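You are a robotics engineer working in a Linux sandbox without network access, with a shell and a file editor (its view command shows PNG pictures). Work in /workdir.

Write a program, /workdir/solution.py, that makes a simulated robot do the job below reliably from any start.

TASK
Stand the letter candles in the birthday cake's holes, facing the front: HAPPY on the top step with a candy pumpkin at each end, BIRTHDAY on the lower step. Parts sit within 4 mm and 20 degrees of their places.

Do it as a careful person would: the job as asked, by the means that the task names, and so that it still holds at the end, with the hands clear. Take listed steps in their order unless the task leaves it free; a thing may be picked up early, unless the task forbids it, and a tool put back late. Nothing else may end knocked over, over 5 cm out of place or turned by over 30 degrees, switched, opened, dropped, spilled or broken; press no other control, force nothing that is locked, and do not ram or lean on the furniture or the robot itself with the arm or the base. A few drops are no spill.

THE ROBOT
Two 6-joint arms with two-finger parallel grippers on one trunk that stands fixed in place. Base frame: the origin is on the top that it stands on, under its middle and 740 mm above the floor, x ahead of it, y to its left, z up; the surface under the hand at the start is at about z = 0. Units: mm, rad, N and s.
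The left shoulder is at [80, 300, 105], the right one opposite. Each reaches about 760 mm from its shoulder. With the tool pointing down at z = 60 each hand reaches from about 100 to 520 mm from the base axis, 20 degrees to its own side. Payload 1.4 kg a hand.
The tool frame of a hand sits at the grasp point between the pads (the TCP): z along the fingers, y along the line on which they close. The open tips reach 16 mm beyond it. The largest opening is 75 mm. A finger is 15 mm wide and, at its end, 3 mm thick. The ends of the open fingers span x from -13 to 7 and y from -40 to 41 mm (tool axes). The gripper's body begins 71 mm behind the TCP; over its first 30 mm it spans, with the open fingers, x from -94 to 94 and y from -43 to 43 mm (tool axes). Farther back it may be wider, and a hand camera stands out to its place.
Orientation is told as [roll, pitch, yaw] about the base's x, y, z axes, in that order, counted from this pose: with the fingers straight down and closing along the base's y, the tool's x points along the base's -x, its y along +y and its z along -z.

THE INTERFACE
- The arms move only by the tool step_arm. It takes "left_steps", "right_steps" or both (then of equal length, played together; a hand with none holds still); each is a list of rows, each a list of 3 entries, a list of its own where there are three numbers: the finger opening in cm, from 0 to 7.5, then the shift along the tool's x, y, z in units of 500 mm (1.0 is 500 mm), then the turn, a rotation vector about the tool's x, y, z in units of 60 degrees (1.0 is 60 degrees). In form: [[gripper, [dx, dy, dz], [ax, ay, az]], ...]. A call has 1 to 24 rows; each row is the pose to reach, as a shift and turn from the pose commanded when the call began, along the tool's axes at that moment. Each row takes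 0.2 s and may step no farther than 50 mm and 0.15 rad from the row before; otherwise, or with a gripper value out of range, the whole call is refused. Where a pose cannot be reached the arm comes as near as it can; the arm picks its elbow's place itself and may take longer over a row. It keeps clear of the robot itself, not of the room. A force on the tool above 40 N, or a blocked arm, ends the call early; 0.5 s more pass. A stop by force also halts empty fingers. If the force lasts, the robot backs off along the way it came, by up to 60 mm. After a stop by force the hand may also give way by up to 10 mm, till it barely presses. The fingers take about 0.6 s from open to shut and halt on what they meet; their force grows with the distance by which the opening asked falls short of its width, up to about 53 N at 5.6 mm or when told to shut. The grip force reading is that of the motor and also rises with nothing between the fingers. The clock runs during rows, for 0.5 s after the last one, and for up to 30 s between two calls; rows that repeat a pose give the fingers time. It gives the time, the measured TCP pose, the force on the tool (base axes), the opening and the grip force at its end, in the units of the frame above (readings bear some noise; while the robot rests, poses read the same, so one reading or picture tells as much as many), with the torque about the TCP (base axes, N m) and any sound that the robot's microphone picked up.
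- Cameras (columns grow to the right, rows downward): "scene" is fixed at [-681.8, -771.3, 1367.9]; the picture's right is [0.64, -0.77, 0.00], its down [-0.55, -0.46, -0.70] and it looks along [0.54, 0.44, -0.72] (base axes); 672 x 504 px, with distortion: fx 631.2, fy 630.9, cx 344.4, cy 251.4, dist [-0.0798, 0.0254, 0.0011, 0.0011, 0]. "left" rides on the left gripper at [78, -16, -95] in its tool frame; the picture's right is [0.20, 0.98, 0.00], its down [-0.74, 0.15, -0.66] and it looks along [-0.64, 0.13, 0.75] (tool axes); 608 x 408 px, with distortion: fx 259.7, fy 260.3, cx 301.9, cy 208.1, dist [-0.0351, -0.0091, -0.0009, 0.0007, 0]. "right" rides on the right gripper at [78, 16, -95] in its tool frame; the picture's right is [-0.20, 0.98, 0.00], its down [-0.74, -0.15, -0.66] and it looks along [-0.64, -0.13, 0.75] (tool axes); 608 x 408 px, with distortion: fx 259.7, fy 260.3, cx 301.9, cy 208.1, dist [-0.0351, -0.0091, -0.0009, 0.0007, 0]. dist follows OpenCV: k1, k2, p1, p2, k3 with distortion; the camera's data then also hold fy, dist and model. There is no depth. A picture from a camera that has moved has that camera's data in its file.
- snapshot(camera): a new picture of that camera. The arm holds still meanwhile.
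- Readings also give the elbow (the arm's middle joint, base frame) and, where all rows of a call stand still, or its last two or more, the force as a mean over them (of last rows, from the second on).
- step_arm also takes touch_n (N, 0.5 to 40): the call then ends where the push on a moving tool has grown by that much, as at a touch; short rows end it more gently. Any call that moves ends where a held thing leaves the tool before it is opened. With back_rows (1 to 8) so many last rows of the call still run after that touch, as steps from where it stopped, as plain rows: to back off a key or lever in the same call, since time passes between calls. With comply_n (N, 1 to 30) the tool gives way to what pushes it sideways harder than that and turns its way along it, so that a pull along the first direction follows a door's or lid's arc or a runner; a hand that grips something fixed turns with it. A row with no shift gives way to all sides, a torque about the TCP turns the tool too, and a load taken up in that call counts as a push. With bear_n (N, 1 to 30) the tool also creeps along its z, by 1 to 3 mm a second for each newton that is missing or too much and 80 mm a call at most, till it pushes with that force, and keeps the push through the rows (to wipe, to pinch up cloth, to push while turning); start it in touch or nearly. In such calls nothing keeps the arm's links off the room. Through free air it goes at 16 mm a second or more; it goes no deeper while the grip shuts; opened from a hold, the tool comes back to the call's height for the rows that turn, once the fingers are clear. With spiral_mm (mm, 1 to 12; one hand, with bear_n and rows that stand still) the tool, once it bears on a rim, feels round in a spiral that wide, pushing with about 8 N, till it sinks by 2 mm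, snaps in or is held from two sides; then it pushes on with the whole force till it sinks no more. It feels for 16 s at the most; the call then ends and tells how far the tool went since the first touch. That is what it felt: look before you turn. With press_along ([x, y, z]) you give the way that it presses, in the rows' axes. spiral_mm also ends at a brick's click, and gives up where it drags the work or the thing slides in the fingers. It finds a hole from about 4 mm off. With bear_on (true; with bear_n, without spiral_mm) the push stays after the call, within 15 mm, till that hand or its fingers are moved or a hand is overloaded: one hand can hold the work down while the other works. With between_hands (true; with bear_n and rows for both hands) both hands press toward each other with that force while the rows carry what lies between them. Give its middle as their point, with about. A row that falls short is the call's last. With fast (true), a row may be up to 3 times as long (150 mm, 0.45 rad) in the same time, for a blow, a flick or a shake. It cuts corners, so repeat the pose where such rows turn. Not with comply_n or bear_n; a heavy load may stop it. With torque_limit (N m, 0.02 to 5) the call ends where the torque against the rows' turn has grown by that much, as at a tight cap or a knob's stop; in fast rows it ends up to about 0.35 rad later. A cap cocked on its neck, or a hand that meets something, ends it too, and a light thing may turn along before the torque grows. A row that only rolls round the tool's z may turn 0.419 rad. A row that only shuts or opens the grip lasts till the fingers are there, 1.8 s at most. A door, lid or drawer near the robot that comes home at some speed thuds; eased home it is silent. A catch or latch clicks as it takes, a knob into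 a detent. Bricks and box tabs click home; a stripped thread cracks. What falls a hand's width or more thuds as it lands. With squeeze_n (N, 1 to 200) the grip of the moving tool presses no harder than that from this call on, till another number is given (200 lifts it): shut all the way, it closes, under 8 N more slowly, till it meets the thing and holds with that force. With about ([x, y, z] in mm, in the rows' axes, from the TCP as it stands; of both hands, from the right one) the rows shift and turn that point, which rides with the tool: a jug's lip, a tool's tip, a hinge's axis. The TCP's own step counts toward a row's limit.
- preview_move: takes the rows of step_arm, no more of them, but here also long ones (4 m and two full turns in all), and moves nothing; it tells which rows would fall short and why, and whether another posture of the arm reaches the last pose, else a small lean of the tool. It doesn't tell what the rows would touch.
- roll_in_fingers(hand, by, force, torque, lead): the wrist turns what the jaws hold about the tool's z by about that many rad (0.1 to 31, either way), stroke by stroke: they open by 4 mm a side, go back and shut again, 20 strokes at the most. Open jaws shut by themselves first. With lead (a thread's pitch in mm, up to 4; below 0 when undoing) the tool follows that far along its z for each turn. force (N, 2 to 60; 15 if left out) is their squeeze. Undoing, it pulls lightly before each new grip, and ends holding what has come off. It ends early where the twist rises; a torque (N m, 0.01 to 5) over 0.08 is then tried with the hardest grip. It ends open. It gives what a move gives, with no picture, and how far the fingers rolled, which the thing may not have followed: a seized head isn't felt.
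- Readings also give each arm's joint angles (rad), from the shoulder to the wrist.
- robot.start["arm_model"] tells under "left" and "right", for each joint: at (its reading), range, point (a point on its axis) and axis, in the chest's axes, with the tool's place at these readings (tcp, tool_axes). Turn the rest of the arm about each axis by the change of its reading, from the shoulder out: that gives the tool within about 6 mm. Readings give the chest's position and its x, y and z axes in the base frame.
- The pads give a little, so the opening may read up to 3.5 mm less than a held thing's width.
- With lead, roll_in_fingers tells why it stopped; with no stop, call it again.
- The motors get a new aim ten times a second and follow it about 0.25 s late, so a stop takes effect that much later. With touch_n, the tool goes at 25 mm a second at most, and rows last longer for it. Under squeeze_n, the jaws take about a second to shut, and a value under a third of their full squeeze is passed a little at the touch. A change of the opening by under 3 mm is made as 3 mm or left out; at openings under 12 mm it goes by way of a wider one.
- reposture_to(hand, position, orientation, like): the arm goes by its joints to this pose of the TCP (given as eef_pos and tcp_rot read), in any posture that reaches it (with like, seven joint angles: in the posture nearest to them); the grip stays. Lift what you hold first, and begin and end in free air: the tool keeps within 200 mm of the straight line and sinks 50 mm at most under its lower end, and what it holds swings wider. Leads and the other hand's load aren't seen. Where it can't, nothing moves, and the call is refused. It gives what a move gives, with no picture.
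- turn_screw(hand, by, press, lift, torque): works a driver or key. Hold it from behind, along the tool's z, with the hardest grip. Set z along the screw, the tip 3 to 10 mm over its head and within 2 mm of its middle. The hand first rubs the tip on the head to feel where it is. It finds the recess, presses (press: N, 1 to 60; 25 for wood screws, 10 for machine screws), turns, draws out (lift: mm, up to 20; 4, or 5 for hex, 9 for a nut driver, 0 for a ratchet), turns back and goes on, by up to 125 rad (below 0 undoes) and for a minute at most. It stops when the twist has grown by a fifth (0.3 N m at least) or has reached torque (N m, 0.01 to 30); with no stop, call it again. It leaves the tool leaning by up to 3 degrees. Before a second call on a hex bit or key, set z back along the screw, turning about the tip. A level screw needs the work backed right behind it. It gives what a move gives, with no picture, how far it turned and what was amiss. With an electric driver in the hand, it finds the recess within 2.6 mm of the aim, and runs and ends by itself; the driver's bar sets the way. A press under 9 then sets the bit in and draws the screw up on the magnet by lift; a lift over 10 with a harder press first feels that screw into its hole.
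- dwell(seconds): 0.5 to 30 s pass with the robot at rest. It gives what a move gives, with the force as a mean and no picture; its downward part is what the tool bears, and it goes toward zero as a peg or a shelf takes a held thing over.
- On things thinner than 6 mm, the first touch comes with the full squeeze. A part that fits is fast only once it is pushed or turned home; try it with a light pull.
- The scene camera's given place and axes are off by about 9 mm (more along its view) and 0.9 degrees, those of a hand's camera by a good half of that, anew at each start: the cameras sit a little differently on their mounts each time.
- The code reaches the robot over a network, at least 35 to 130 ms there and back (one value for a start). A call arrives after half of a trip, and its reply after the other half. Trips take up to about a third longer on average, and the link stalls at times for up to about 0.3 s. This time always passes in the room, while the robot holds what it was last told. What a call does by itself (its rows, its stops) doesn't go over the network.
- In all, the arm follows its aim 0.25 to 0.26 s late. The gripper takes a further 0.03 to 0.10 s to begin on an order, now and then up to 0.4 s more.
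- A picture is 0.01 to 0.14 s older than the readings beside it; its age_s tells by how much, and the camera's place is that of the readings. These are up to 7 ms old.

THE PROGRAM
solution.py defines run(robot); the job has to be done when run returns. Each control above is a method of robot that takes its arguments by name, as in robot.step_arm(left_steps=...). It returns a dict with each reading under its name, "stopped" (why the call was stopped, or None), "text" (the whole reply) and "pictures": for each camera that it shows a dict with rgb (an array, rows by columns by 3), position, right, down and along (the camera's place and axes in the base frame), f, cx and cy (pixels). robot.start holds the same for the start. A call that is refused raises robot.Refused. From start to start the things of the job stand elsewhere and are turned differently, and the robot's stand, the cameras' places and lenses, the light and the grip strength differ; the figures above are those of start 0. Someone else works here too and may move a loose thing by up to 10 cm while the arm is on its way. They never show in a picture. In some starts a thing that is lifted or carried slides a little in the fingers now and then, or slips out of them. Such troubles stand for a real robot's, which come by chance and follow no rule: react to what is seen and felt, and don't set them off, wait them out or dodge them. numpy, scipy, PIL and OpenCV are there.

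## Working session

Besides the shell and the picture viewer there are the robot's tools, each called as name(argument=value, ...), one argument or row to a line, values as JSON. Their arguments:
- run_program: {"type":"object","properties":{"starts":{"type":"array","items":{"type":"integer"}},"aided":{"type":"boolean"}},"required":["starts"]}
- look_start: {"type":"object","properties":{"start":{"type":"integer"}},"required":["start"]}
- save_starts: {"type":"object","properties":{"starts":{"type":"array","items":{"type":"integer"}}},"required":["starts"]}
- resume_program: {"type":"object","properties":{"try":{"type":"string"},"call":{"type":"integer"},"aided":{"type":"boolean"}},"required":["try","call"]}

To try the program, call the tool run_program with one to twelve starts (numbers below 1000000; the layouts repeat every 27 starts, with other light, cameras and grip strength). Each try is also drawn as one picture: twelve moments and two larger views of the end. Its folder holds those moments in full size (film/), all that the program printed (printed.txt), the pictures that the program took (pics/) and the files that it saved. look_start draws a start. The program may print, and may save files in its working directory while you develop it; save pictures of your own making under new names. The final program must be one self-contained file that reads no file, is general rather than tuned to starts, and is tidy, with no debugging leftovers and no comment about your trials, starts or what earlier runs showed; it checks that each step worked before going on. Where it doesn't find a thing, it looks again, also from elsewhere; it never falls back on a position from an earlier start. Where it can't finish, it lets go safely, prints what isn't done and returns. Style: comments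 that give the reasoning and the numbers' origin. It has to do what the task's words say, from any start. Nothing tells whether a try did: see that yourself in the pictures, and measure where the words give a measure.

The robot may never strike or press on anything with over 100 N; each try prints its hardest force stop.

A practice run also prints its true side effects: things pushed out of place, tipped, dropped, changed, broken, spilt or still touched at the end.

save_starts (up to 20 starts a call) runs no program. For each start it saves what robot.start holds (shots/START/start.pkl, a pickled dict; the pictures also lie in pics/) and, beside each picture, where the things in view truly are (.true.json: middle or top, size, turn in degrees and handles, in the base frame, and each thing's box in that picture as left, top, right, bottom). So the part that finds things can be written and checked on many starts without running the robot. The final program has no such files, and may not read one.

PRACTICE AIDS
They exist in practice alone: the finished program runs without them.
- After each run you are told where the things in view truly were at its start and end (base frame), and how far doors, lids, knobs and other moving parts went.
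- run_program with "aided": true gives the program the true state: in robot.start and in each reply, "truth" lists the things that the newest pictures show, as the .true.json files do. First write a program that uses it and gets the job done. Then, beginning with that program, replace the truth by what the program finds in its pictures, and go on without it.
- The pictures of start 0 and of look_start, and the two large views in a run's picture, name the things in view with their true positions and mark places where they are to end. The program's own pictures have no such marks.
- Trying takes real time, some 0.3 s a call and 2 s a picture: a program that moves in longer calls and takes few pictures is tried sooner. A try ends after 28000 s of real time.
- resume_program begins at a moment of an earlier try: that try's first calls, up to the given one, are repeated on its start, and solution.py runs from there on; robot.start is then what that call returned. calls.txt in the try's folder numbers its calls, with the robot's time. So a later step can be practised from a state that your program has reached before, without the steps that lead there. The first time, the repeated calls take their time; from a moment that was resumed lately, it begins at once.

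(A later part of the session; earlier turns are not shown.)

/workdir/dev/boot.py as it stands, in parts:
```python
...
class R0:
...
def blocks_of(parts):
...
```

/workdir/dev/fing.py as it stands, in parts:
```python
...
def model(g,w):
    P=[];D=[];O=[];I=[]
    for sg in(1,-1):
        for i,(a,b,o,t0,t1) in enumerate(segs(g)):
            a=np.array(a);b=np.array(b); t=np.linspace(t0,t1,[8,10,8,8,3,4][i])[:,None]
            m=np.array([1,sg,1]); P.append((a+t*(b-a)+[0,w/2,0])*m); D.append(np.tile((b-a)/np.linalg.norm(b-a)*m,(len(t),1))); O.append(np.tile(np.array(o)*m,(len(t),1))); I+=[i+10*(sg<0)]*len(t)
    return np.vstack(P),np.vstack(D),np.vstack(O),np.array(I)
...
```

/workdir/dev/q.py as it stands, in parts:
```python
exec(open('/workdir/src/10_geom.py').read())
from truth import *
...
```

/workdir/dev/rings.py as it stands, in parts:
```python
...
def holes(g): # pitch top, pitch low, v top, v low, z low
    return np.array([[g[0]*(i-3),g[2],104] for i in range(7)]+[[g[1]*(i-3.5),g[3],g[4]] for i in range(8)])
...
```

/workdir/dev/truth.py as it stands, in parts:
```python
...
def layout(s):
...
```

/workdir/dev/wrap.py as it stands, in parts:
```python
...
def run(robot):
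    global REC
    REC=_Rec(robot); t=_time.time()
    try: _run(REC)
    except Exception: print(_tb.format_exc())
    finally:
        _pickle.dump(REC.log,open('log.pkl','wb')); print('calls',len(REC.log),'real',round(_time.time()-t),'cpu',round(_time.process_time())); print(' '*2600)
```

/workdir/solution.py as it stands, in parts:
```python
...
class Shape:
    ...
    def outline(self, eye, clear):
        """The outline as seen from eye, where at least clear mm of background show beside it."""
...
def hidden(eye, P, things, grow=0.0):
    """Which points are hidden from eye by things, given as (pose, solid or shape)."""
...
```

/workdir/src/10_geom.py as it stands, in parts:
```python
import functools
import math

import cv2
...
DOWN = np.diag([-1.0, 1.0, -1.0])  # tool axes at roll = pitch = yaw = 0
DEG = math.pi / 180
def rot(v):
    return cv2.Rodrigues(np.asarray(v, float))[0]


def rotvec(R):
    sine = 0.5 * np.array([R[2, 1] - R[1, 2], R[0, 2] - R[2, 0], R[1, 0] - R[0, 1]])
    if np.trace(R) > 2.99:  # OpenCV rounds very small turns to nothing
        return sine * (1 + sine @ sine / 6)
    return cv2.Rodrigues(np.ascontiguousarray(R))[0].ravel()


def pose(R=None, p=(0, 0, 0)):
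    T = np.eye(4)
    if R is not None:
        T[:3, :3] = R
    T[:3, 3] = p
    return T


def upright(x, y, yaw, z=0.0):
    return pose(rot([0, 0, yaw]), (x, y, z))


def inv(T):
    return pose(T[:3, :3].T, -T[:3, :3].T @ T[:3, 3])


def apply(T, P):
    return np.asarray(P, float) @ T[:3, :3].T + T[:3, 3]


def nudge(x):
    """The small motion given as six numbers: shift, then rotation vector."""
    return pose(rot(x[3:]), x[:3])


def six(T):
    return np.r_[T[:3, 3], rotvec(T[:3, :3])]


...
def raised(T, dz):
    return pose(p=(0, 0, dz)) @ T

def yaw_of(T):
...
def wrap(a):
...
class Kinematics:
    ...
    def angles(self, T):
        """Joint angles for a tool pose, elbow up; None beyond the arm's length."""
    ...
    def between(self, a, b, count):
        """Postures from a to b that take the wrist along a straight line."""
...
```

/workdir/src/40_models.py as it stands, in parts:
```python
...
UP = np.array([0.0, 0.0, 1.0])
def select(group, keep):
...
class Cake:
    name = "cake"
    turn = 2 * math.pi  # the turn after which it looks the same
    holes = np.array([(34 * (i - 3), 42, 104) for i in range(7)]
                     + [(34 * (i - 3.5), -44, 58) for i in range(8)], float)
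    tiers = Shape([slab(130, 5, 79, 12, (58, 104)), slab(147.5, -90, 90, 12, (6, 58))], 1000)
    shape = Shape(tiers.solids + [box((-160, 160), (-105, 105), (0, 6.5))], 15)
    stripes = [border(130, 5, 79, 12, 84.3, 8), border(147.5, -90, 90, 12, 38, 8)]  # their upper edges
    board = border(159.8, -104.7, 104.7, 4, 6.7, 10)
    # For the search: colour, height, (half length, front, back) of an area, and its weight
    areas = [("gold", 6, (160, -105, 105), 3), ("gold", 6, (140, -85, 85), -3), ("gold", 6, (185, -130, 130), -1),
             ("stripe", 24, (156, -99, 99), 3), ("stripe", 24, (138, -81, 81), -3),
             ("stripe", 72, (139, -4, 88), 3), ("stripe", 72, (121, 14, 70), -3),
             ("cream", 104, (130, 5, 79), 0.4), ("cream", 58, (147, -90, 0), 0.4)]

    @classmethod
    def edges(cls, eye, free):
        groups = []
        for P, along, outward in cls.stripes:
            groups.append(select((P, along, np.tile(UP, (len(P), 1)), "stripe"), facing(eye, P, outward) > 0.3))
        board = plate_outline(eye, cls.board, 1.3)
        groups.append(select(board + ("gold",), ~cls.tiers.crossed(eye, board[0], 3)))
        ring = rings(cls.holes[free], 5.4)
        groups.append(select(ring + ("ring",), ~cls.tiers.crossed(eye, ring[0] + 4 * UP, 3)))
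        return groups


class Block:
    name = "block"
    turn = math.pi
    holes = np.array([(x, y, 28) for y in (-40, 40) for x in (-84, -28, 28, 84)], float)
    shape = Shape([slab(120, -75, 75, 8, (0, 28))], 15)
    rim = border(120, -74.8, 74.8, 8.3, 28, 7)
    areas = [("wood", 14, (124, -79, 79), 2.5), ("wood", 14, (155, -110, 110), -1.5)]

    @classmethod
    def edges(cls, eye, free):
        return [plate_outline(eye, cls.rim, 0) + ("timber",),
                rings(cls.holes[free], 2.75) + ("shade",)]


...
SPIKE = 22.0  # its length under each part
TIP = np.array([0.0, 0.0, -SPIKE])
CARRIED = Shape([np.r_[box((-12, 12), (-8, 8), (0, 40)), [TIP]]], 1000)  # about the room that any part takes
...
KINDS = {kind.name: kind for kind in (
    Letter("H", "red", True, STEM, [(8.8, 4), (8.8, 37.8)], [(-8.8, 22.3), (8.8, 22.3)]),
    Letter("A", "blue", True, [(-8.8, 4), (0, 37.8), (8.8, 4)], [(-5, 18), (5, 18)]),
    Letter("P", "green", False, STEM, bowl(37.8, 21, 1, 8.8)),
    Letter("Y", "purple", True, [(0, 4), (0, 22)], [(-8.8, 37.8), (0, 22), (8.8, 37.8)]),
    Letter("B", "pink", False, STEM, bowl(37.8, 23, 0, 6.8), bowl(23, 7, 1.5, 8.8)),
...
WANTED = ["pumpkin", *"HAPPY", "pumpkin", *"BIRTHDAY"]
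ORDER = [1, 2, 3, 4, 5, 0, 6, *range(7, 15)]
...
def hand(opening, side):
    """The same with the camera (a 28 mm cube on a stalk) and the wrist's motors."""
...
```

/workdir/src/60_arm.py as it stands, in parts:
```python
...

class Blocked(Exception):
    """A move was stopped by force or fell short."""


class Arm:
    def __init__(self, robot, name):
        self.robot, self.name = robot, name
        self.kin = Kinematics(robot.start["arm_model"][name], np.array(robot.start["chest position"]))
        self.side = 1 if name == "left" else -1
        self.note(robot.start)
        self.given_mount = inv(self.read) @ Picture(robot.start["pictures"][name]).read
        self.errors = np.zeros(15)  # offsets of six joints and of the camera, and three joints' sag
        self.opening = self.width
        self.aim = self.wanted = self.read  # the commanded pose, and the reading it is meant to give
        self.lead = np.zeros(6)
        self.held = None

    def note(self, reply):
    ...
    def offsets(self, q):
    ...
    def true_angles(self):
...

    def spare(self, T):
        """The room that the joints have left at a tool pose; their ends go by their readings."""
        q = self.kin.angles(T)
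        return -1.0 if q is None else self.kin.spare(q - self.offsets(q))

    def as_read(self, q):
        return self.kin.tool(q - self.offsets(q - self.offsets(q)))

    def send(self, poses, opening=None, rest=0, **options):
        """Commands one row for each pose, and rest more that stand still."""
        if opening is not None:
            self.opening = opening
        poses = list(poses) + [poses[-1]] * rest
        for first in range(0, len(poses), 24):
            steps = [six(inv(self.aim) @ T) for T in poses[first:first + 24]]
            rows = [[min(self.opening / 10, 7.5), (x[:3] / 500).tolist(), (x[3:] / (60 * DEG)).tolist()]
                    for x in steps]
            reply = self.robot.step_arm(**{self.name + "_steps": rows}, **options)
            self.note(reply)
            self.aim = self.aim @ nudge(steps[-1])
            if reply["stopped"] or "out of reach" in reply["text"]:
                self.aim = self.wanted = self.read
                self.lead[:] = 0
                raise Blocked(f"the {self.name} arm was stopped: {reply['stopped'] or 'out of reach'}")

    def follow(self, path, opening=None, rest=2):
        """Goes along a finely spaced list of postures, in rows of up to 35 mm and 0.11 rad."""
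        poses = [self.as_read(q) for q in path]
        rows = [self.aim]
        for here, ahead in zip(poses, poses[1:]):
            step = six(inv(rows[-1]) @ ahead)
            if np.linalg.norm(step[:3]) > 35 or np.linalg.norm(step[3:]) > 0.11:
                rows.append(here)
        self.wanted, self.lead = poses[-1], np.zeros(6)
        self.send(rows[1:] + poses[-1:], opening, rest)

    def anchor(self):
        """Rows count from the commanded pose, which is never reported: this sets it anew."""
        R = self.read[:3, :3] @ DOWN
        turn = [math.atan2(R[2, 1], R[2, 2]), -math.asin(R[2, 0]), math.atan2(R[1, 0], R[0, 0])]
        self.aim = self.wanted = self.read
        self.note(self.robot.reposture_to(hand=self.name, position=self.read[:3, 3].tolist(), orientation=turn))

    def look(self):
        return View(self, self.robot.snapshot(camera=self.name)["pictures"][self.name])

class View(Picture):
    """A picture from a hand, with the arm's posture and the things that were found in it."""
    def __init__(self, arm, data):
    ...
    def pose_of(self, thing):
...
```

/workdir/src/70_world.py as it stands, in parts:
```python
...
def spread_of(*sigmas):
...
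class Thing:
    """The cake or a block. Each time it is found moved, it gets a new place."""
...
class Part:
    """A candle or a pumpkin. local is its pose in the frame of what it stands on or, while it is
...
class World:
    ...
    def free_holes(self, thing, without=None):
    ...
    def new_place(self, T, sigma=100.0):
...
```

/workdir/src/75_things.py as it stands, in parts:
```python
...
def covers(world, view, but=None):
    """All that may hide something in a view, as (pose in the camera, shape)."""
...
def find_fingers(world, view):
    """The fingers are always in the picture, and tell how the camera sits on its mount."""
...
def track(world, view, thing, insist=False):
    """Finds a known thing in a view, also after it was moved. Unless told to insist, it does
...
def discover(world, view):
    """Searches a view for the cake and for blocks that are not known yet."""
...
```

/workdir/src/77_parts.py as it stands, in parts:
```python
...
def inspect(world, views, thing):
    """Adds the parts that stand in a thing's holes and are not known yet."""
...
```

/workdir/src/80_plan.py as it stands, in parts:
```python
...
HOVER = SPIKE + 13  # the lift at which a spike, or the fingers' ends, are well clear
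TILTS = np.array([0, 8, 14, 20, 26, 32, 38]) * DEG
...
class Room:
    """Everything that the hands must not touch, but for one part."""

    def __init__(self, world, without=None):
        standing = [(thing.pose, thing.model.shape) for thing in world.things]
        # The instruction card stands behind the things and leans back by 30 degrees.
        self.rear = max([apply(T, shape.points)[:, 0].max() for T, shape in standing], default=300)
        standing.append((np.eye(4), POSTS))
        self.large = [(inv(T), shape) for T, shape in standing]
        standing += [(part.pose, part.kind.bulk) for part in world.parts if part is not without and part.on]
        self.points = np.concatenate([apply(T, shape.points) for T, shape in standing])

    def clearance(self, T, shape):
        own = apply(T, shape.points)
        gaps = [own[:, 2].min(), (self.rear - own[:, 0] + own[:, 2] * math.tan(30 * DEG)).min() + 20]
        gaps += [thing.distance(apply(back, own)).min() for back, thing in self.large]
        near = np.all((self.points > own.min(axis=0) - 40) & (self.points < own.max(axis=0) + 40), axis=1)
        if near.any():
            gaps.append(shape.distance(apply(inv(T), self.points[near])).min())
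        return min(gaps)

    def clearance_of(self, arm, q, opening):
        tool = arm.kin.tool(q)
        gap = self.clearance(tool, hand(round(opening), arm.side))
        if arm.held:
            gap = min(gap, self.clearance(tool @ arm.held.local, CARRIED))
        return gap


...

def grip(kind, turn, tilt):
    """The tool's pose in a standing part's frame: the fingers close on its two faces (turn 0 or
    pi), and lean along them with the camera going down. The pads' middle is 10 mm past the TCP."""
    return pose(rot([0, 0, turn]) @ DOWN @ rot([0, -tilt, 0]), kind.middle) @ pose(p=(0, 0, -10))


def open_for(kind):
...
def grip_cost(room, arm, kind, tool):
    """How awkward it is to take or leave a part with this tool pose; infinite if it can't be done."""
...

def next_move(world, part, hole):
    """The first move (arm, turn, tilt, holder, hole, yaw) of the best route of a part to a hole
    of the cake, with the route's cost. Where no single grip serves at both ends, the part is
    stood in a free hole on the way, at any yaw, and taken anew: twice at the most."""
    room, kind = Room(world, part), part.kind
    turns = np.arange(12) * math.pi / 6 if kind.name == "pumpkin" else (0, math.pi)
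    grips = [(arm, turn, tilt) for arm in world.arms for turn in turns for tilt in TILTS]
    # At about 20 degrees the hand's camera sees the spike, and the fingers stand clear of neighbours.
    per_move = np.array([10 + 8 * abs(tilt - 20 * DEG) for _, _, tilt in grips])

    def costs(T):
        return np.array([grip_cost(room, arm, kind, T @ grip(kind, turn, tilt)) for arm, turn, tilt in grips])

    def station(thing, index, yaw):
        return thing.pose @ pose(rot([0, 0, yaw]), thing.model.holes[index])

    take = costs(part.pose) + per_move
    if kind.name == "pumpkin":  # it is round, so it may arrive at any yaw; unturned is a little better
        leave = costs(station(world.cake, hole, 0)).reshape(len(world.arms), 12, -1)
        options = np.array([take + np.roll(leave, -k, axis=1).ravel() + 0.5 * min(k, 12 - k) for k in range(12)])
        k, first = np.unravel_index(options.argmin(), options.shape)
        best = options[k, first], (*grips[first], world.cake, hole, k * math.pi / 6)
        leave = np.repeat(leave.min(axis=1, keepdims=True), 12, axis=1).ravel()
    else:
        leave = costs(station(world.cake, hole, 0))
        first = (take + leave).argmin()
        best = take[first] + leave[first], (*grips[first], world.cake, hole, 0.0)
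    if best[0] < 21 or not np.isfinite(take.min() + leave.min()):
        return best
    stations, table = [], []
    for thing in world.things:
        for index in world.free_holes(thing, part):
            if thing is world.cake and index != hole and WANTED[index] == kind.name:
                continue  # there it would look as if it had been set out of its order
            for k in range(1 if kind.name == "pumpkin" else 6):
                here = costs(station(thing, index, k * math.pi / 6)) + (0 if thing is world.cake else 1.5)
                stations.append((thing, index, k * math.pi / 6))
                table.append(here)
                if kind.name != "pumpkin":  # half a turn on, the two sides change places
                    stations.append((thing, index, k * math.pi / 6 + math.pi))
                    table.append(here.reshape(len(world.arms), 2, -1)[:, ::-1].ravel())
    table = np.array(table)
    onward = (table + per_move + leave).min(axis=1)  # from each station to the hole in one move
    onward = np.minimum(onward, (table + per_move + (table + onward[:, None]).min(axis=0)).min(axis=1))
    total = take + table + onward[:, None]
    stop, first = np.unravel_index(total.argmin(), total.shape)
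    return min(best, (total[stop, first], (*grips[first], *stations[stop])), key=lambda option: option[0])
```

```bash
cd /workdir; sed -i '/DBG(/d' src/77_parts.py; cat dev/e5.py | cut -c1-220; cut -c1-170 runs/008_start0/printed.txt | head -120
```

```text
def run(robot):
    b=Bot(robot)
    tip=np.array([0,0,45,1.])
    def te(h,T): return np.round(((meas(b.last,h)-T)@tip)[:3],1)
    def ang(h,T): return np.round(np.degrees(np.linalg.norm(lg(meas(b.last,h)[:3,:3]@T[:3,:3].T))),1)
    def show(h,T): return '%5.1f %5.1f %5.1f (%.1f)|'%(*te(h,T),ang(h,T))
    def corr(h,T,g,gr,hold=0,d=np.zeros(3),step=30):
        M=meas(b.last,h); C=b.cmd[h]; R=rv(gr*lg(T[:3,:3]@M[:3,:3].T))@C[:3,:3]
        p=(C@tip)[:3]+g*((T-M)@tip)[:3]+d
        b.move(h,T_(R,p-R@tip[:3]),hold=hold,step=step)
    try:
        h='left'; T0=tool([330,280,190],0,-10); b.move(h,T0)
        r=robot.reposture_to(hand=h,position=list(T0[:3,3]),orientation=list(Rot.from_matrix(T0[:3,:3]@R0).as_euler('xyz'))); b.rec('',r)
        for T in [tool([330,40,180],-88,-25),tool([260,70,180],-88,-3),tool([380,30,180],0,-25),tool([280,300,130],-88,-15)]:
            up=shift(T,[-20,40,30])
            print('pose',T[:3,3])
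            b.move(h,up); b.move(h,T); s=show(h,T)
            for k in range(7): b.rec('',robot.dwell(seconds=0.5)); s+=show(h,T)
            print(' dwell',s)
            b.move(h,up); b.move(h,T); s=show(h,T)
            for k in range(7): b.move(h,T); s+=show(h,T)
            print(' same ',s)
            for g,gr in((1,0),(0.6,0),(0.6,0.5)):
                b.move(h,up); b.move(h,T); s=show(h,T)
                for k in range(7): corr(h,T,g,gr); s+=show(h,T)
                print(f' g{g},{gr}',s)
            s=''
            for k in range(8): b.move(h,shift(b.cmd[h],[0,0,-3])); s+=show(h,shift(T,[0,0,-3*(k+1)]))
            print(' down ',s)
            b.move(h,up); b.move(h,shift(T,[0,0,12])); s=''
            for k in range(12): corr(h,shift(T,[0,0,12-3*k]),0.7,0,d=np.array([0,0,-3])); s+=show(h,shift(T,[0,0,9-3*k]))
            print(' dncor',s)
    finally: b.save(); print('\n'*3+' '*2500)
pose [330.  40. 180.]
 dwell  -4.5   3.3   0.1 (1.1)| -2.7   1.1   0.7 (0.6)| -2.7   1.0   0.7 (0.6)| -2.5   1.0   0.8 (0.5)| -2.5   0.9   0.8 (0.5)| -2.5   0.9   0.8 (0.5)| -2.4   0.9   0.9 (
 same   -4.2   2.8  -1.0 (1.0)| -2.5   0.8  -0.6 (0.6)| -2.5   0.7  -0.5 (0.6)| -2.5   0.7  -0.5 (0.6)| -2.4   0.7  -0.5 (0.6)| -2.4   0.6  -0.4 (0.6)| -2.3   0.6  -0.4 (
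 g1,0  -4.2   3.0   0.4 (1.0)|  1.8  -2.0  -0.1 (0.4)|  1.7  -1.5  -0.6 (0.6)|  0.1   1.2  -0.8 (0.6)| -0.5   0.1  -0.4 (0.7)| -0.4   0.1  -0.3 (0.7)| -0.3   0.1  -0.3 (0
 g0.6,0  -3.9   3.8   0.0 (0.9)|  0.9  -0.4  -0.5 (0.5)|  0.9  -0.5  -0.5 (0.5)|  1.1  -1.4   0.7 (0.6)|  0.8  -1.5   0.7 (0.4)| -0.5   0.6  -1.6 (0.7)| -0.4  -0.2  -1.1 
 g0.6,0.5  -3.9   4.2   0.1 (1.0)|  1.4  -0.6   0.6 (0.5)|  1.4  -1.2   1.0 (0.3)|  0.1  -1.0  -1.4 (0.2)|  0.4  -0.7  -1.4 (0.4)|  1.5  -2.0   2.3 (0.5)| -1.2  -0.4  -0.
 down   -2.1   1.0  -1.0 (0.6)| -2.0   1.6  -1.1 (0.7)| -1.4   0.9  -1.5 (0.6)| -2.5   1.8  -2.0 (0.7)| -1.9   1.1  -1.0 (0.7)| -1.3   1.8  -1.6 (0.7)| -2.3   2.1  -1.4 (
 dncor   0.2   0.1   0.4 (0.8)|  0.2  -0.5  -0.0 (0.8)|  0.3  -1.0  -0.7 (0.9)|  0.9  -1.0  -0.4 (0.9)| -0.3   0.4  -0.8 (0.8)|  0.2   0.2   0.4 (0.8)| -0.2  -0.9   0.3 (
pose [260.  70. 180.]
 dwell  16.4 -16.9  -8.4 (4.6)| 17.8 -18.6  -8.2 (4.7)| 17.8 -18.7  -8.1 (4.7)| 17.9 -18.7  -8.1 (4.7)| 17.9 -18.9  -8.0 (4.8)| 18.0 -18.9  -7.9 (4.8)| 18.1 -18.9  -7.9 (
 same   17.1 -16.4  -7.8 (4.6)| 18.3 -17.9  -7.3 (4.7)| 18.3 -17.9  -7.4 (4.7)| 18.3 -17.9  -7.4 (4.7)| 18.3 -17.9  -7.4 (4.7)| 18.4 -17.9  -7.4 (4.7)| 18.4 -17.9  -7.4 (
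 g1,0  16.0 -15.2  -9.2 (4.5)|  4.4  -5.6  -1.4 (5.2)| -1.0   1.0  -1.1 (4.8)| -0.3  -0.2   0.5 (5.1)| -0.4  -0.1   0.5 (5.1)|  0.1   0.3   0.5 (5.1)|  0.2  -0.2   0.4 (5
 g0.6,0  16.7 -16.9  -7.0 (4.6)|  8.2  -9.1  -5.2 (4.6)|  4.0  -4.1  -3.3 (4.7)|  2.8  -2.3  -0.8 (5.0)|  0.6  -0.9  -0.6 (4.9)|  0.1  -0.5  -0.3 (5.0)| -0.0  -0.6  -0.3 
 g0.6,0.5  15.9 -17.9  -6.6 (4.6)|  9.4 -12.6  -5.3 (3.3)|  4.3  -3.6  -3.2 (1.4)|  0.0  -0.4  -1.7 (0.5)|  0.0   0.6  -1.4 (0.4)|  0.0   0.6  -1.4 (0.4)| -0.1   0.8  -1.
 down   -0.0   0.7   2.4 (0.4)| -1.3   1.7   3.1 (0.6)| -1.1   1.7   3.1 (0.7)| -1.0   1.3   2.2 (0.8)| -1.2   1.3   2.0 (0.8)| -1.2   0.0   1.9 (0.8)| -1.2   0.2   1.8 (
 dncor   6.8  -7.2  -4.1 (3.9)|  1.2  -1.4  -1.4 (3.8)|  0.1   0.8   0.1 (3.8)| -0.4  -0.5  -1.2 (3.7)| -0.1  -0.6  -0.0 (3.8)|  0.4  -1.1   0.3 (3.8)| -0.4   0.1  -0.3 (
pose [380.  30. 180.]
 dwell  14.6 -16.6  -6.5 (4.5)| 15.4 -17.3  -6.4 (4.5)| 15.4 -17.4  -6.3 (4.5)| 15.5 -17.4  -6.3 (4.5)| 15.5 -17.5  -6.3 (4.5)| 15.5 -17.5  -6.3 (4.5)| 15.6 -17.5  -6.3 (
 same   14.1 -16.1  -7.2 (4.4)| 14.7 -16.9  -6.8 (4.5)| 14.8 -17.0  -6.8 (4.5)| 14.8 -17.0  -6.8 (4.5)| 14.9 -17.0  -6.7 (4.5)| 14.9 -17.1  -6.7 (4.5)| 14.9 -17.1  -6.7 (
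 g1,0  13.5 -15.6  -7.2 (4.4)|  1.9  -2.2  -2.8 (4.2)|  2.0  -1.8  -0.5 (4.5)|  0.7   0.0   1.5 (4.6)| -1.0   1.0  -0.5 (4.4)|  0.2   0.0   2.2 (4.7)| -0.5   0.4   0.6 (4
 g0.6,0  16.1 -18.7  -4.1 (4.5)|  5.4  -7.5  -6.6 (4.1)|  4.9  -4.2  -2.2 (4.5)|  1.0  -0.7  -0.3 (4.5)|  0.5  -0.2   0.1 (4.5)|  0.3  -0.0   0.2 (4.5)|  0.3  -0.0   0.2 
 g0.6,0.5  14.5 -16.6  -5.2 (4.3)|  9.9 -11.9  -4.0 (3.1)|  4.2  -4.7  -1.6 (1.7)|  1.6  -0.3  -1.4 (0.7)|  0.7   0.6   1.4 (0.5)| -0.3   0.5   1.5 (0.3)| -0.4  -0.0   0.
 down   -2.3   0.4  -0.8 (0.7)| -2.4   2.2  -2.7 (1.2)| -1.6   1.0  -1.5 (0.9)| -1.7   1.1  -2.4 (1.2)| -1.6   1.1  -2.3 (1.0)| -1.6   0.8  -1.5 (1.0)| -2.0  -0.2  -2.2 (
 dncor   1.0  -2.9  -6.3 (4.0)|  2.1  -2.1  -1.9 (4.3)|  0.4  -0.5   0.1 (4.2)| -0.6  -0.3  -0.3 (4.2)| -0.5   0.0   0.2 (4.2)|  0.3  -0.1   0.1 (4.2)|  0.0  -0.1  -0.1 (
pose [280. 300. 130.]
 dwell  15.0 -21.6 -24.3 (4.5)| 18.3 -22.1 -24.4 (4.3)| 18.3 -22.1 -24.5 (4.3)| 18.2 -22.1 -24.6 (4.3)| 18.5 -21.9 -24.9 (4.3)| 18.5 -21.9 -25.0 (4.3)| 18.4 -21.9 -25.0 (
 same   15.3 -22.9 -25.9 (4.5)| 19.3 -23.5 -26.1 (4.3)| 19.2 -23.5 -26.2 (4.3)| 19.2 -23.5 -26.2 (4.3)| 19.1 -23.5 -26.3 (4.3)| 19.1 -23.5 -26.3 (4.3)| 19.1 -23.5 -26.3 (
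 g1,0  14.5 -20.9 -23.7 (4.5)|  6.0   0.4  -6.1 (4.3)| -2.1   1.0   0.6 (4.2)| -1.4  -0.1   1.5 (4.2)| -1.2  -0.1   0.8 (4.2)|  0.3  -0.4  -0.4 (4.2)|  0.7  -0.3  -0.4 (4
 g0.6,0  14.0 -23.3 -24.5 (4.5)| 12.3  -8.7 -13.5 (4.3)|  3.9  -2.6  -6.5 (4.2)|  0.4  -0.3  -2.7 (4.2)|  0.5   0.3  -0.9 (4.2)|  0.8  -0.4   0.2 (4.2)|  0.5   0.5   0.4 
 g0.6,0.5  13.6 -22.5 -24.2 (4.5)| 13.5 -11.6 -13.5 (3.5)|  3.6  -4.9  -6.0 (1.6)|  0.4  -1.5  -2.7 (0.9)|  0.1   1.5  -0.9 (0.2)|  0.0   0.2  -0.3 (0.3)|  0.5   0.1   0.
 down   -1.3  -0.2   1.2 (0.5)| -1.1  -0.3   1.1 (0.5)| -1.6  -0.2   0.8 (0.5)| -1.7  -0.8   0.9 (0.6)| -2.0  -1.2   1.1 (0.8)| -2.4  -0.9   1.0 (0.7)| -2.5  -1.5   0.9 (
 dncor  10.8  -6.5 -10.7 (4.1)|  1.6  -2.2  -3.2 (4.1)|  0.3  -0.2  -0.9 (4.1)| -2.2  -0.2   0.1 (4.0)| -1.3   0.1  -0.2 (4.1)| -0.1   0.2   0.3 (4.1)| -0.2   0.2  -0.1 (



                                                                                                                                                                          
```

```bash
cd /workdir; python - <<'E'
p='/workdir/src/60_arm.py'; s=open(p).read()
a=s.index("    def spare(self, T):"); b=s.index("    def anchor(self):")
s=s[:a]+'''    def as_read(self, q):
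        """The readings at which the joints truly stand at q."""
        return q - self.offsets(q - self.offsets(q))

    def spare(self, T):
        """The room that the joints have left at a tool pose; their ends go by their readings."""
        q = self.kin.angles(T)
        return -1.0 if q is None else self.kin.spare(q - self.offsets(q))

    def send(self, poses, rest=0, **options):
        """Commands one row for each pose, and rest more that stand still."""
        poses = list(poses) + [poses[-1]] * rest
        for first in range(0, len(poses), 24):
            steps = [six(inv(self.aim) @ T) for T in poses[first:first + 24]]
            rows = [[min(self.opening / 10, 7.5), (x[:3] / 500).tolist(), (x[3:] / (60 * DEG)).tolist()]
                    for x in steps]
            reply = self.robot.step_arm(**{self.name + "_steps": rows}, **options)
            self.note(reply)
            self.aim = self.aim @ nudge(steps[-1])
            if reply["stopped"] or "out of reach" in reply["text"]:
                self.anchor()
                raise Blocked(f"the {self.name} arm was stopped: {reply['stopped'] or 'out of reach'}")

    def follow(self, path):
        """Goes along a finely spaced list of postures, in rows of up to 35 mm and 0.11 rad."""
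        poses = [self.kin.tool(self.as_read(q)) for q in path]
        rows = [self.aim]
        for here, ahead in zip(poses, poses[1:]):
            step = six(inv(rows[-1]) @ ahead)
            if np.linalg.norm(step[:3]) > 35 or np.linalg.norm(step[3:]) > 0.11:
                rows.append(here)
        self.lead = np.zeros(6)
        self.send(rows[1:] + poses[-1:], rest=2)

    def steer(self, goal, point, tolerance, tries=4):
        """Goes straight to a pose nearby. Friction leaves the tool some millimetres off, so a share
        of what is missing is added to the command until a point of the tool is within tolerance.
        Gives that point's miss in the base frame."""
        q = self.kin.angles(goal)
        if self.spare(goal) < -0.02:
            raise Blocked(f"the {self.name} arm can't reach")
        wanted = self.kin.tool(self.as_read(q)) @ pose(p=point)
        for _ in range(tries):
            command = pose(rot(self.lead[3:]) @ wanted[:3, :3], wanted[:3, 3] + self.lead[:3]) @ pose(p=-point)
            way = six(inv(self.aim) @ command)
            count = math.ceil(max(np.linalg.norm(way[:3]) / 12, np.linalg.norm(way[3:]) / 0.07, 1))
            self.send([self.aim @ nudge(way * (k + 1) / count) for k in range(count)], rest=1)
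            got = self.read @ pose(p=point)
            miss = np.r_[wanted[:3, 3] - got[:3, 3], rotvec(wanted[:3, :3] @ got[:3, :3].T)]
            self.lead += miss * np.repeat([0.6, 0.4], 3)  # higher gains overshoot where a joint breaks loose
            self.lead = np.clip(self.lead, -MOST_LEAD, MOST_LEAD)
            if np.linalg.norm(miss[:2]) < tolerance and abs(miss[2]) < tolerance + 1:
                break
        return miss[:3]

    def fingers(self, opening):
        self.opening = opening
        self.send([self.aim], rest=1, squeeze_n=SQUEEZE)

'''+s[b:]
s=s.replace("        self.aim = self.wanted = self.read  # the commanded pose, and the reading it is meant to give\n        self.lead = np.zeros(6)\n","        self.aim = self.read  # the commanded pose\n        self.lead = np.zeros(6)  # how far the command runs ahead of where the tool is to be\n")
s=s.replace("        self.aim = self.wanted = self.read\n        self.note(self.robot.reposture","        self.aim, self.lead = self.read, np.zeros(6)\n        self.note(self.robot.reposture")
s=s.replace('''class Blocked(Exception):''','''SQUEEZE = 20  # N: some hundred times a candle's weight
MOST_LEAD = np.repeat([10, 2.5 * DEG], 3)  # twice what friction holds back


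class Blocked(Exception):''')
open(p,'w').write(s)

p='/workdir/src/80_plan.py'; s=open(p).read()
s=s.replace("def __init__(self, world, without=None):\n","def __init__(self, world, without=None, floor=0.0):\n        self.floor = floor\n")
s=s.replace("gaps = [own[:, 2].min(), ","gaps = [own[:, 2].min() - self.floor, ")
a=s.index("    def clearance_of("); b=s.index("def grip(kind")
s=s[:a]+'''    def clearance_of(self, arm, q):
        tool = arm.kin.tool(q)
        gap = self.clearance(tool, hand(round(arm.opening), arm.side))
        if arm.held:
            gap = min(gap, self.clearance(tool @ arm.held.local, CARRIED))
        return gap


LIFTS = np.arange(0, 0.8, 0.04)


def lifted(q, turn):
    """Raising the shoulder alone lifts the hand, and never runs another joint into its end."""
    return q - (0, turn, 0, 0, 0, 0)


def clear_above(room, arm, q):
    """The postures over q that keep MARGIN from everything, lowest first."""
    return (lifted(q, turn) for turn in LIFTS if room.clearance_of(arm, lifted(q, turn)) > MARGIN)


def path_to(world, arm, goal):
    """Up, across and down again. The way across lies over the height of the decorated cake
    everywhere, since things may be moved meanwhile."""
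    room, start = Room(world, floor=Cake.height), arm.true_angles()
    for up, down in zip(clear_above(room, arm, start), clear_above(room, arm, goal)):
        across = arm.kin.between(up, down, 121)
        if all(room.clearance_of(arm, q) > MARGIN / 2 for q in across[::6]):
            return np.r_[np.linspace(start, up, 40), across, np.linspace(down, goal, 40)]
    raise Blocked(f"the {arm.name} arm finds no free way")


'''+s[b:]
s=s.replace("TILTS =","MARGIN = 18.0  # on long moves the tool cuts corners and trails its command by half of that\nTILTS =")
a=s.index("def next_move(")
s=s[:a]+'''def next_move(world, part, hole):
    """The best route of a part to a hole of the cake: its cost and its first move (arm, grip,
    thing, the part's pose on that thing). Where no single grip serves at both ends, the part is
    stood in a free hole on the way, at any yaw, and taken anew: twice at the most."""
    room, kind, known = Room(world, part), part.kind, {}
    yaws = np.arange(-5, 7) * 30 * DEG

    def costs(T, grips):
        for arm, hold, _ in grips:
            tool = T @ hold
            key = arm, (tool.round(2) + 0).tobytes()
            if key not in known:
                known[key] = grip_cost(room, arm, kind, tool)
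            yield known[key]

    def table(stops, grips):
        return np.array([list(costs(thing.pose @ seat, grips)) for thing, seat in stops])

    def best(stops, onward):
        total = table(stops, firsts) + [price for _, _, price in firsts] + np.reshape(onward, (-1, 1))
        stop, first = np.unravel_index(total.argmin(), total.shape)
        return total[stop, first], (*firsts[first][:2], *stops[stop])

    # At about 20 degrees the hand's camera sees the spike, and the fingers stand clear of neighbours.
    grips = [(arm, grip(kind, turn, tilt), 10 + 8 * abs(tilt - 20 * DEG))
             for arm in world.arms for turn in (yaws if kind is Pumpkin else (0, math.pi)) for tilt in TILTS]
    firsts = [(arm, inv(part.local), 10.0) for arm in world.arms if arm.held is part] \\
        or [(arm, hold, price + cost) for (arm, hold, price), cost in zip(grips, costs(part.pose, grips))
            if cost < math.inf]
    if not firsts:
        return math.inf, None
    # A pumpkin is round, so it may arrive at any yaw; facing the front is a little better.
    turns = yaws if kind is Pumpkin else np.zeros(1)
    goals = [(world.cake, pose(rot([0, 0, yaw]), Cake.holes[hole])) for yaw in turns]
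    direct = best(goals, np.abs(turns))
    if direct[0] < 21:  # two moves never cost less
        return direct
    stops = [(thing, pose(rot([0, 0, yaw]), thing.model.holes[index]))
             for thing in world.things for index in world.free_holes(thing, part) for yaw in yaws
             # In another of its own holes it would seem to be set out of its order.
             if thing is not world.cake or index == hole or WANTED[index] != kind.name]
    extra = np.array([0 if thing is world.cake else 3 for thing, _ in stops])  # blocks have narrower holes
    at_stop, prices = table(stops, grips), np.array([price for _, _, price in grips])
    onward = extra + (at_stop + prices + table(goals, grips).min(axis=0)).min(axis=1)
    onward = np.minimum(onward, extra + (at_stop + prices + (at_stop + onward[:, None]).min(axis=0)).min(axis=1))
    return min(direct, best(stops, onward), key=lambda route: route[0])


@functools.cache
def lookouts(arm):
    """A spread of postures to look from: bearing, radius and height of the TCP, lean and roll."""
    postures = []
    for bearing, radius, z, lean, roll in itertools.product(
            range(-90, 76, 15), range(130, 460, 65), (185, 240, 300), (5, 20, 35, 50), range(-120, 121, 30)):
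        turret = rot([0, 0, arm.side * bearing * DEG])
        q = arm.kin.angles(pose(turret @ rot([0, -lean * DEG, 0]) @ rot([0, 0, roll * DEG]) @ DOWN,
                                np.r_[arm.kin.base, z] + radius * turret[:, 0]))
        if arm.kin.spare(q) > 0.12:
            postures.append(q)
    return np.array(postures), np.array([inv(arm.kin.tool(q) @ arm.given_mount) for q in postures])


def best_lookout(world, points, face, tried):
    """The arm and posture whose camera shows the points largest, looks most nearly along
    +-face, and is well away from the places that were tried."""
    room, options = Room(world, floor=Cake.height), []
    for arm in world.arms:
        postures, backs = lookouts(arm)
        P = np.einsum("nij,kj->nki", backs[:, :3, :3], points) + backs[:, None, :3, 3]
        x, y = P[..., 0] / P[..., 2], P[..., 1] / P[..., 2]
        # Well inside the picture, and off the wedge that the shut fingers fill below its middle
        shown = (P[..., 2] > 0) & (np.abs(x) < 0.95) & (np.abs(y) < 0.62) & (y < 1.2 * np.abs(x) - 0.12)
        far = np.linalg.norm(P, axis=2)
        along = np.abs(np.einsum("nij,j,nki->nk", backs[:, :3, :3], face, P)) / far
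        worth = np.mean(shown * (0.3 + along) / np.maximum(far, 220), axis=1)
        eyes = -np.einsum("nij,ni->nj", backs[:, :3, :3], backs[:, :3, 3])
        for eye in tried:
            worth *= np.clip(np.linalg.norm(eyes - eye, axis=1) / 150, 0, 1)
        options += [(worth[k], arm, postures[k], eyes[k]) for k in np.argsort(-worth)[:60]
                    if room.clearance_of(arm, postures[k]) > MARGIN]
    solids = [(thing.pose, thing.model.shape) for thing in world.things]
    _, arm, q, eye = max(options, key=lambda option: option[0] * np.mean(~hidden(option[3], points, solids)))
    tried.append(eye)
    return arm, q
'''
open(p,'w').write(s)
p='/workdir/src/10_geom.py'; s=open(p).read()
s=s.replace("import functools\n","import functools\nimport itertools\n")
open(p,'w').write(s)
p='/workdir/src/40_models.py'; s=open(p).read()
s=s.replace("""    turn = 2 * math.pi  # the turn after which it looks the same
""","""    turn = 2 * math.pi  # the turn after which it looks the same
    height = 149.0  # with candles on it
""").replace("""    turn = math.pi
""","""    turn = math.pi
    height = 73.0
""")
open(p,'w').write(s)
E
cat >> src/77_parts.py <<'E'


def fit_part(world, view, part, guess, spread):
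    others = covers(world, view, part)

    def edges(T):
        eye = inv(T)[:3, 3]
        groups = [shape.outline(eye, 2.5 * np.linalg.norm(eye) / view.focal[0]) + (colour,)
                  for shape, colour in part.kind.pieces]
        return [select(group, ~hidden(CAMERA, apply(T, group[0]), others, 0.7)) for group in groups]

    return Fit(view, guess, spread, edges)


def confirm(world, view, part):
    """Checks that a standing part is where it is thought to be, and refines its pose."""
    T = view.pose_of(part.on)
    play = 1.0 if part.hole is not None else 5.0
    spread = spread_of(play, play, 1.5, 1.5 * DEG, 1.5 * DEG, 1e-4 if part.kind is Pumpkin else 8 * DEG)
    fit = fit_part(world, view, part, T @ part.local, spread)
    DBG("confirm", view, part, fit)
    if fit.met < 12 or fit.share < 0.55:
        return False
    part.local = inv(T) @ fit.T
    return True
E
cat > src/90_job.py <<'E'


# --------------------------------------------------------------------------------------
# The job
# --------------------------------------------------------------------------------------

class Changed(Exception):
    """Something is not as the plan took it to be."""


# Postures as the TCP's bearing (degrees, outward), radius and height, the lean and the roll.
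SWEEP = [(35, 230, 220, 19, -100), (-5, 210, 220, 19, -60), (-35, 230, 220, 19, -10), (-58, 280, 220, 19, 35)]
ASIDE = (45, 200, 220, 24, 0)


def posture(arm, bearing, radius, z, lean, roll):
    turret = rot([0, 0, arm.side * bearing * DEG])
    return arm.kin.angles(pose(turret @ rot([0, -lean * DEG, 0]) @ rot([0, 0, arm.side * roll * DEG]) @ DOWN,
                               np.r_[arm.kin.base, z] + radius * turret[:, 0]))


def park(world, arm):
    q = posture(arm, *ASIDE)
    if arm.side * (arm.true_angles()[0] - q[0]) < -40 * DEG or arm.tool()[2, 3] < 170:
        arm.follow(path_to(world, arm, q))


def go(world, arm, q):
    for other in world.arms:
        if other is not arm:
            park(world, other)
    arm.follow(path_to(world, arm, q))


def look(world, arm, at=None):
    view = arm.look()
    for thing in sorted(world.things, key=lambda thing: thing is not at):
        track(world, view, thing, insist=thing is at)
    DBG("look", view)
    return view


def look_from_best(world, points, face, tried, at=None):
    arm, q = best_lookout(world, points, face, tried)
    arm.opening = 0
    go(world, arm, q)
    return look(world, arm, at)


def look_over(world, thing, tried):
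    """A view of the faces of all that stands on a thing."""
    return look_from_best(world, apply(thing.pose, thing.model.holes + 20 * UP), thing.pose[:3, 1], tried, thing)


def survey(world, robot):
    views = [View(arm, robot.start["pictures"][arm.name]) for arm in world.arms]
    for view in views:
        find_fingers(world, view)
        discover(world, view)
    for arm in world.arms:
        arm.anchor()
        arm.opening = 0
        arm.follow(path_to(world, arm, posture(arm, *SWEEP[0])))
    for arm in world.arms:
        for stand in SWEEP:
            go(world, arm, posture(arm, *stand))
            views.append(look(world, arm))
            discover(world, views[-1])
    for block in world.blocks:
        views.append(look_over(world, block, []))
        inspect(world, views, block)
    DBG("survey", world)


def seen_pose(view, thing):
    """A thing's pose for the next short move: as this view shows it, with the arm's error in it."""
    if thing not in view.found:
        raise Changed(f"the {thing.model.name} is not in sight")
    return view.camera @ view.found[thing].T


def overlook(world, arm, thing, tool):
    """Goes over a tool pose, above all that may stand on the thing, and looks."""
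    q = arm.kin.angles(raised(tool, HOVER))
    go(world, arm, next(clear_above(Room(world, floor=thing.model.height), arm, q), lifted(q, 0.5)))
    return look(world, arm, thing)


def apart(A, B):
    """How far two poses differ, with a degree counted as a millimetre."""
    return np.linalg.norm(six(inv(A) @ B) / np.repeat([1, DEG], 3))


def take(world, part, arm, hold):
    kind, planned = part.kind, part.pose
    arm.opening = open_for(kind)
    view = overlook(world, arm, part.on, planned @ hold)
    base = seen_pose(view, part.on)
    if not confirm(world, view, part):
        raise Changed(f"the {kind.name} is not where it was")
    tool = base @ part.local @ hold
    if apart(part.pose, planned) > 15 or grip_cost(Room(world, part), arm, kind, part.pose @ hold) == math.inf:
        raise Changed(f"the {kind.name} stands otherwise than planned")
    pads = apply(inv(hold), kind.middle)
    arm.steer(raised(tool, HOVER), pads, 2.0)
    for height in (22, 11, 4):
        arm.steer(raised(tool, height), pads, 2.0)
    miss = arm.steer(tool, pads, 0.8)
    before = inv(arm.tool()) @ base @ part.local
    arm.fingers(0)
    DBG("closed", arm, miss, before)
    if abs(arm.width - kind.thickness) > 3:
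        raise Changed(f"the fingers did not close on the {kind.name}")
    part.on, part.local, arm.held = None, squared(before), part
    for height in (5, 12, 22, HOVER):
        arm.steer(raised(tool, height), pads, 2.0, tries=2)


def squared(local):
    """The pads centre a part between them, and turn its faces flat to them."""
    across = local[:3, :3].T[:, 1]
    local = pose(local[:3, :3], local[:3, 3] * (1, 0, 1))
    normal = local[:3, 1] * np.sign(local[1, 1])
    return local


def put(world, part, arm, thing, seat):
    planned = thing.pose
    view = overlook(world, arm, thing, planned @ seat @ inv(part.local))
    tool = seen_pose(view, thing) @ seat @ inv(part.local)
    if apart(thing.pose, planned) > 15:
        raise Changed(f"the {thing.model.name} has been moved")
    tip = apply(part.local, TIP)
    arm.steer(raised(tool, HOVER), tip, 2.0)
    arm.steer(raised(tool, SPIKE + 8), tip, 1.5)
    arm.send([arm.aim])
    view = look(world, arm, thing)
    old, tool = tool, seen_pose(view, thing) @ seat @ inv(part.local)
    DBG("hover", view, part, apply(tool, tip) - apply(old, tip))
    for height, tolerance in ((SPIKE + 5, 0.8), (SPIKE + 2, 0.8), (SPIKE - 1, 2), (SPIKE - 4, 2), (13, 2), (7, 2), (2, 2)):
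        miss = arm.steer(raised(tool, height), tip, tolerance, tries=4 if height > SPIKE else 1)
        DBG("down", height, miss, arm.force)
    arm.fingers(open_for(part.kind))
    part.on, part.local, arm.held = thing, seat, None
    for height in (12, 24, HOVER + 5):
        arm.steer(raised(tool, height), tip, 3.0, tries=2)
    arm.send([arm.aim])
    view = look(world, arm, thing)
    if not confirm(world, view, part):
        raise Changed(f"the {part.kind.name} does not stand in its hole")


def in_place(world, part, hole):
    return (part.on is world.cake and part.kind.name == WANTED[hole] and part.hole == hole
            and (part.kind is Pumpkin or abs(yaw_of(part.local)) < 12 * DEG))


def fill(world, hole):
    for _ in range(6):
        if any(in_place(world, part, hole) for part in world.parts):
            return True
        held = [arm.held for arm in world.arms if arm.held]
        spare = held or [part for part in world.parts if part.kind.name == WANTED[hole]
                         and not any(in_place(world, part, other) for other in ORDER)]
        if not spare:
            return False
        (cost, move), part = min(((next_move(world, part, hole), part) for part in spare), key=lambda o: o[0][0])
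        DBG("move", hole, part, cost, move)
        if cost == math.inf:
            return False
        arm, hold, thing, seat = move
        try:
            if not held:
                take(world, part, arm, hold)
            put(world, part, arm, thing, seat)
        except Changed as change:
            print(change)
            if "moved" not in str(change) and "otherwise" not in str(change):
                raise
    return False


def run(robot):
    world = World([Arm(robot, name) for name in ("left", "right")])
    survey(world, robot)
    for hole in ORDER:
        if not fill(world, hole):
            print("not done", hole)
    for arm in world.arms:
        arm.follow(path_to(world, arm, posture(arm, *ASIDE)))
E
python - <<'E'
p='/workdir/src/90_job.py'; s=open(p).read()
a=s.index("def squared("); b=s.index("def put(")
s=s[:a]+'''def squared(local, hold):
    """The pads centre a part between them and turn it flat to them: its pose in the tool then."""
    across = local[:3, :3] @ hold[:3, 1]
    return pose(rot(np.cross(across, (0, 1, 0))) @ local[:3, :3], local[:3, 3] * (1, 0, 1))


'''+s[b:]
s=s.replace("squared(before)","squared(before, hold)")
open(p,'w').write(s)
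E
cat > dev/dbg.py <<'E'


# ---- development output
np.set_printoptions(precision=1,suppress=True,linewidth=200)
_NOTES=[]
def _n(): return len(REC.log)-1 if 'REC' in globals() else 0
def DBG(what,*a):
    if what=='look':
        v,=a; v.call=_n(); print(f'[{_n()}] look',v.arm.name,' '.join(f"{t.model.name}:{f.met}/{f.seen}@{t.place[0]:.0f},{t.place[1]:.0f},{t.place[2]/DEG:.0f}" for t,f in v.found.items()))
        _NOTES.append(dict(what='look',call=_n(),arm=v.arm.name,mount=v.arm.mount,camera=v.camera,opening=v.opening,found={t.model.name:f.T for t,f in v.found.items()},held=v.arm.held and (v.arm.held.kind.name,v.arm.held.local)))
    elif what=='confirm':
        v,p,f=a; print(f'    confirm {p.kind.name} {f.met}/{f.seen}',f.moved[:3],f.moved[3:]/DEG)
        _NOTES.append(dict(what='confirm',call=v.call,kind=p.kind.name,T=f.T,mount=v.arm.mount,opening=v.opening))
    elif what=='survey':
        w,=a; print('parts',' '.join(f'{p.kind.name}{p.hole}/{yaw_of(p.local)/DEG:.0f}' for p in w.parts),'places',len(w.places))
        for m in w.arms: print(m.name,m.errors[:6]/DEG,m.errors[6:9],m.errors[9:]/DEG)
    elif what=='move':
        hole,p,cost,mv=a
        print(f'[{_n()}] MOVE hole {hole} {p.kind.name} cost {cost:.1f}',*((mv[0].name,'tilt %.0f'%(math.acos(min(1,-mv[1][2,2]))/DEG),mv[2].model.name,mv[3][:3,3],round(yaw_of(mv[3])/DEG)) if mv else ()))
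    elif what=='closed':
        m,miss,before=a; print(f'[{_n()}]  closed width {m.width} miss',miss,'y %.1f'%before[1,3])
    elif what=='hover': print('    hover shift',a[2])
    elif what=='down': print(f'    [{_n()}] h{a[0]:.0f}',a[1],'F',a[2])
    else: print(f'[{_n()}]',what,*a)
E
python - <<'E'
p='/workdir/dev/wrap.py'; s=open(p).read()
s=s.replace("_pickle.dump(REC.log,open('log.pkl','wb'));","_pickle.dump(REC.log,open('log.pkl','wb')); _pickle.dump(_NOTES,open('notes.pkl','wb'));")
open(p,'w').write(s)
E
cat > dev/build.sh <<'E'
cd /workdir; cat src/*.py dev/dbg.py $@ dev/wrap.py > solution.py; python -m pyflakes solution.py 2>/dev/null | head; python -c "import ast;ast.parse(open('solution.py').read())"
E
cat > dev/p1.py <<'E'
from boot import *
from truth import start
def full_parts(s):
    cake,parts=layout(s); B=blocks_of(parts); out=[]
    for sg,T,names in((1,B[0],'ADBPYR@A'),(-1,B[1],'TH @YHPI')):
        for h,c in zip(Block.holes,names):
            if c==' ': continue
            q=apply(T,h); near=[p for p in parts if p[0]==c and math.hypot(p[1]-q[0],p[2]-q[1])<20]
            out.append(near[0] if near else (c,q[0],q[1],yaw_of(T)/DEG))
    return cake,B,out
def world_of(s,rng=None):
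    cake,Bs,parts=full_parts(s); st=start(9); w=World([Arm(R0(st),h) for h in('left','right')])
    if rng is not None:
        for a in w.arms: a.errors[:6]=rng.normal(0,2*DEG,6)
    w.cake.place=w.new_place(upright(cake[0],cake[1],cake[2]*DEG))
    for B in Bs: t=Thing(Block); t.place=w.new_place(B); w.blocks.append(t)
    for c,x,y,yaw in parts:
        t=w.blocks[int(y<cake[1])]; w.parts.append(Part(KINDS['pumpkin' if c=='@' else c],t,inv(t.pose)@upright(x,y,yaw*DEG,28)))
    return w
if __name__=='__main__':
  rng=np.random.default_rng(int(sys.argv[1])) if int(sys.argv[1]) else None
  for s in map(int,sys.argv[2:]):
    w=world_of(s,rng); done=[]; o=''; t0=time.time(); n=0
    for hole in ORDER:
        cand=[(next_move(w,p,hole),p) for p in w.parts if p.kind.name==WANTED[hole] and p not in done]
        (cost,mv),p=min(cand,key=lambda c:c[0][0]); o+=' '+WANTED[hole][0]+':'
        for k in range(5):
            if not np.isfinite(cost): o+='XXXX'; p.on=w.cake; p.local=pose(p=Cake.holes[hole]); break
            arm,G,th,seat=mv; o+=f'{arm.name[0].upper()}{round(math.acos(min(1,-G[2,2]))/DEG)}'+('b' if th is not w.cake else ''); n+=1
            p.on=th; p.local=seat
            if in_place(w,p,hole): o+='!' if cost>17 and p.kind.name!='pumpkin' else ''; break
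            cost,mv=next_move(w,p,hole)
        done.append(p)
    print(s,int(layout(s)[0][2]),n,o,round(time.time()-t0),flush=True)
E
sh dev/build.sh; cd dev;  (OMP_NUM_THREADS=1 python p1.py 0 0 13 15 17 18 19 20 > /tmp/a.txt 2>&1 & OMP_NUM_THREADS=1 python p1.py 0 21 22 23 24 25 26 > /tmp/b.txt 2>&1; wait); cat /tmp/a.txt /tmp/b.txt
```

```text
0 -91 15  H:R20 A:L20 P:L20 P:R26 Y:R26 p:L8 p:R8 B:L20 I:R26 R:L20 T:R26 H:R26 D:L20 A:L20 Y:L20 5
13 -164 18  H:R20 A:L20R26 P:R26 P:R14! Y:R20 p:R20 p:R38 B:R32 I:R20L32 R:L20R26 T:R20 H:R26 D:L0! A:L0! Y:L0! 24
15 -180 17  H:R20 A:L26 P:R20 P:L20R26 Y:L26 p:R20 p:L20 B:L20 I:R20L26 R:L26 T:R20 H:R26 D:L26 A:L26 Y:R26 16
17 -93 15  H:R32 A:L20 P:L20 P:R26 Y:R26 p:L14 p:R14 B:L20 I:R20! R:L20 T:R26 H:R26 D:L20 A:L14 Y:L20 5
18 -90 15  H:R20 A:L20 P:L20 P:R26 Y:L20 p:L8 p:R8 B:L20 I:R14! R:L20 T:R26 H:R26 D:L20 A:L8 Y:R26 5
19 -85 15  H:R26 A:L20 P:L20 P:R26 Y:R26 p:L14 p:R20 B:L20 I:R26 R:L20 T:R26 H:R26 D:L20 A:L20 Y:L26 8
20 -174 16  H:R20 A:L26 P:R32 P:R20 Y:R26 p:R14 p:L14 B:L14 I:R20L26 R:L26 T:R26 H:R26 D:L14 A:L20 Y:L20 22
21 -91 24  H:R20R20 A:L20R26 P:R26 P:R20R26 Y:L20R26 p:R20 p:R38 B:L20 I:R20L20 R:L20 T:R20R26 H:R20R26 D:L38R26 A:L20bR26 Y:R8 41
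22 -87 17  H:R20 A:L20 P:R20 P:L32! Y:R26 p:L14 p:R14 B:L20 I:R20L20 R:L20 T:R26 H:R26 D:L20 A:L20 Y:L20bR32 13
23 -89 17  H:R20L20 A:L20 P:L20 P:R32 Y:R26 p:L14 p:R20 B:L20 I:R32 R:L8 T:R26 H:R26 D:L8 A:L20R26 Y:L8 17
24 -91 16  H:R20 A:L20 P:L20 P:R14! Y:R20 p:L14 p:R8 B:L20 I:R20L20 R:L20 T:R20 H:R26 D:L20 A:L20 Y:L20 8
25 -14 19  H:R20L20 A:L20 P:L20 P:R20L20 Y:L14 p:L8 p:R0L20 B:L20 I:R20 R:L20 T:R8 H:R14 D:L14 A:L20bL20 Y:R20! 24
26 -93 15  H:R20 A:L20 P:R26 P:L32! Y:R26 p:L14 p:R8 B:L20 I:R26 R:L20 T:R26 H:R26 D:L20 A:L20 Y:L26 4
```

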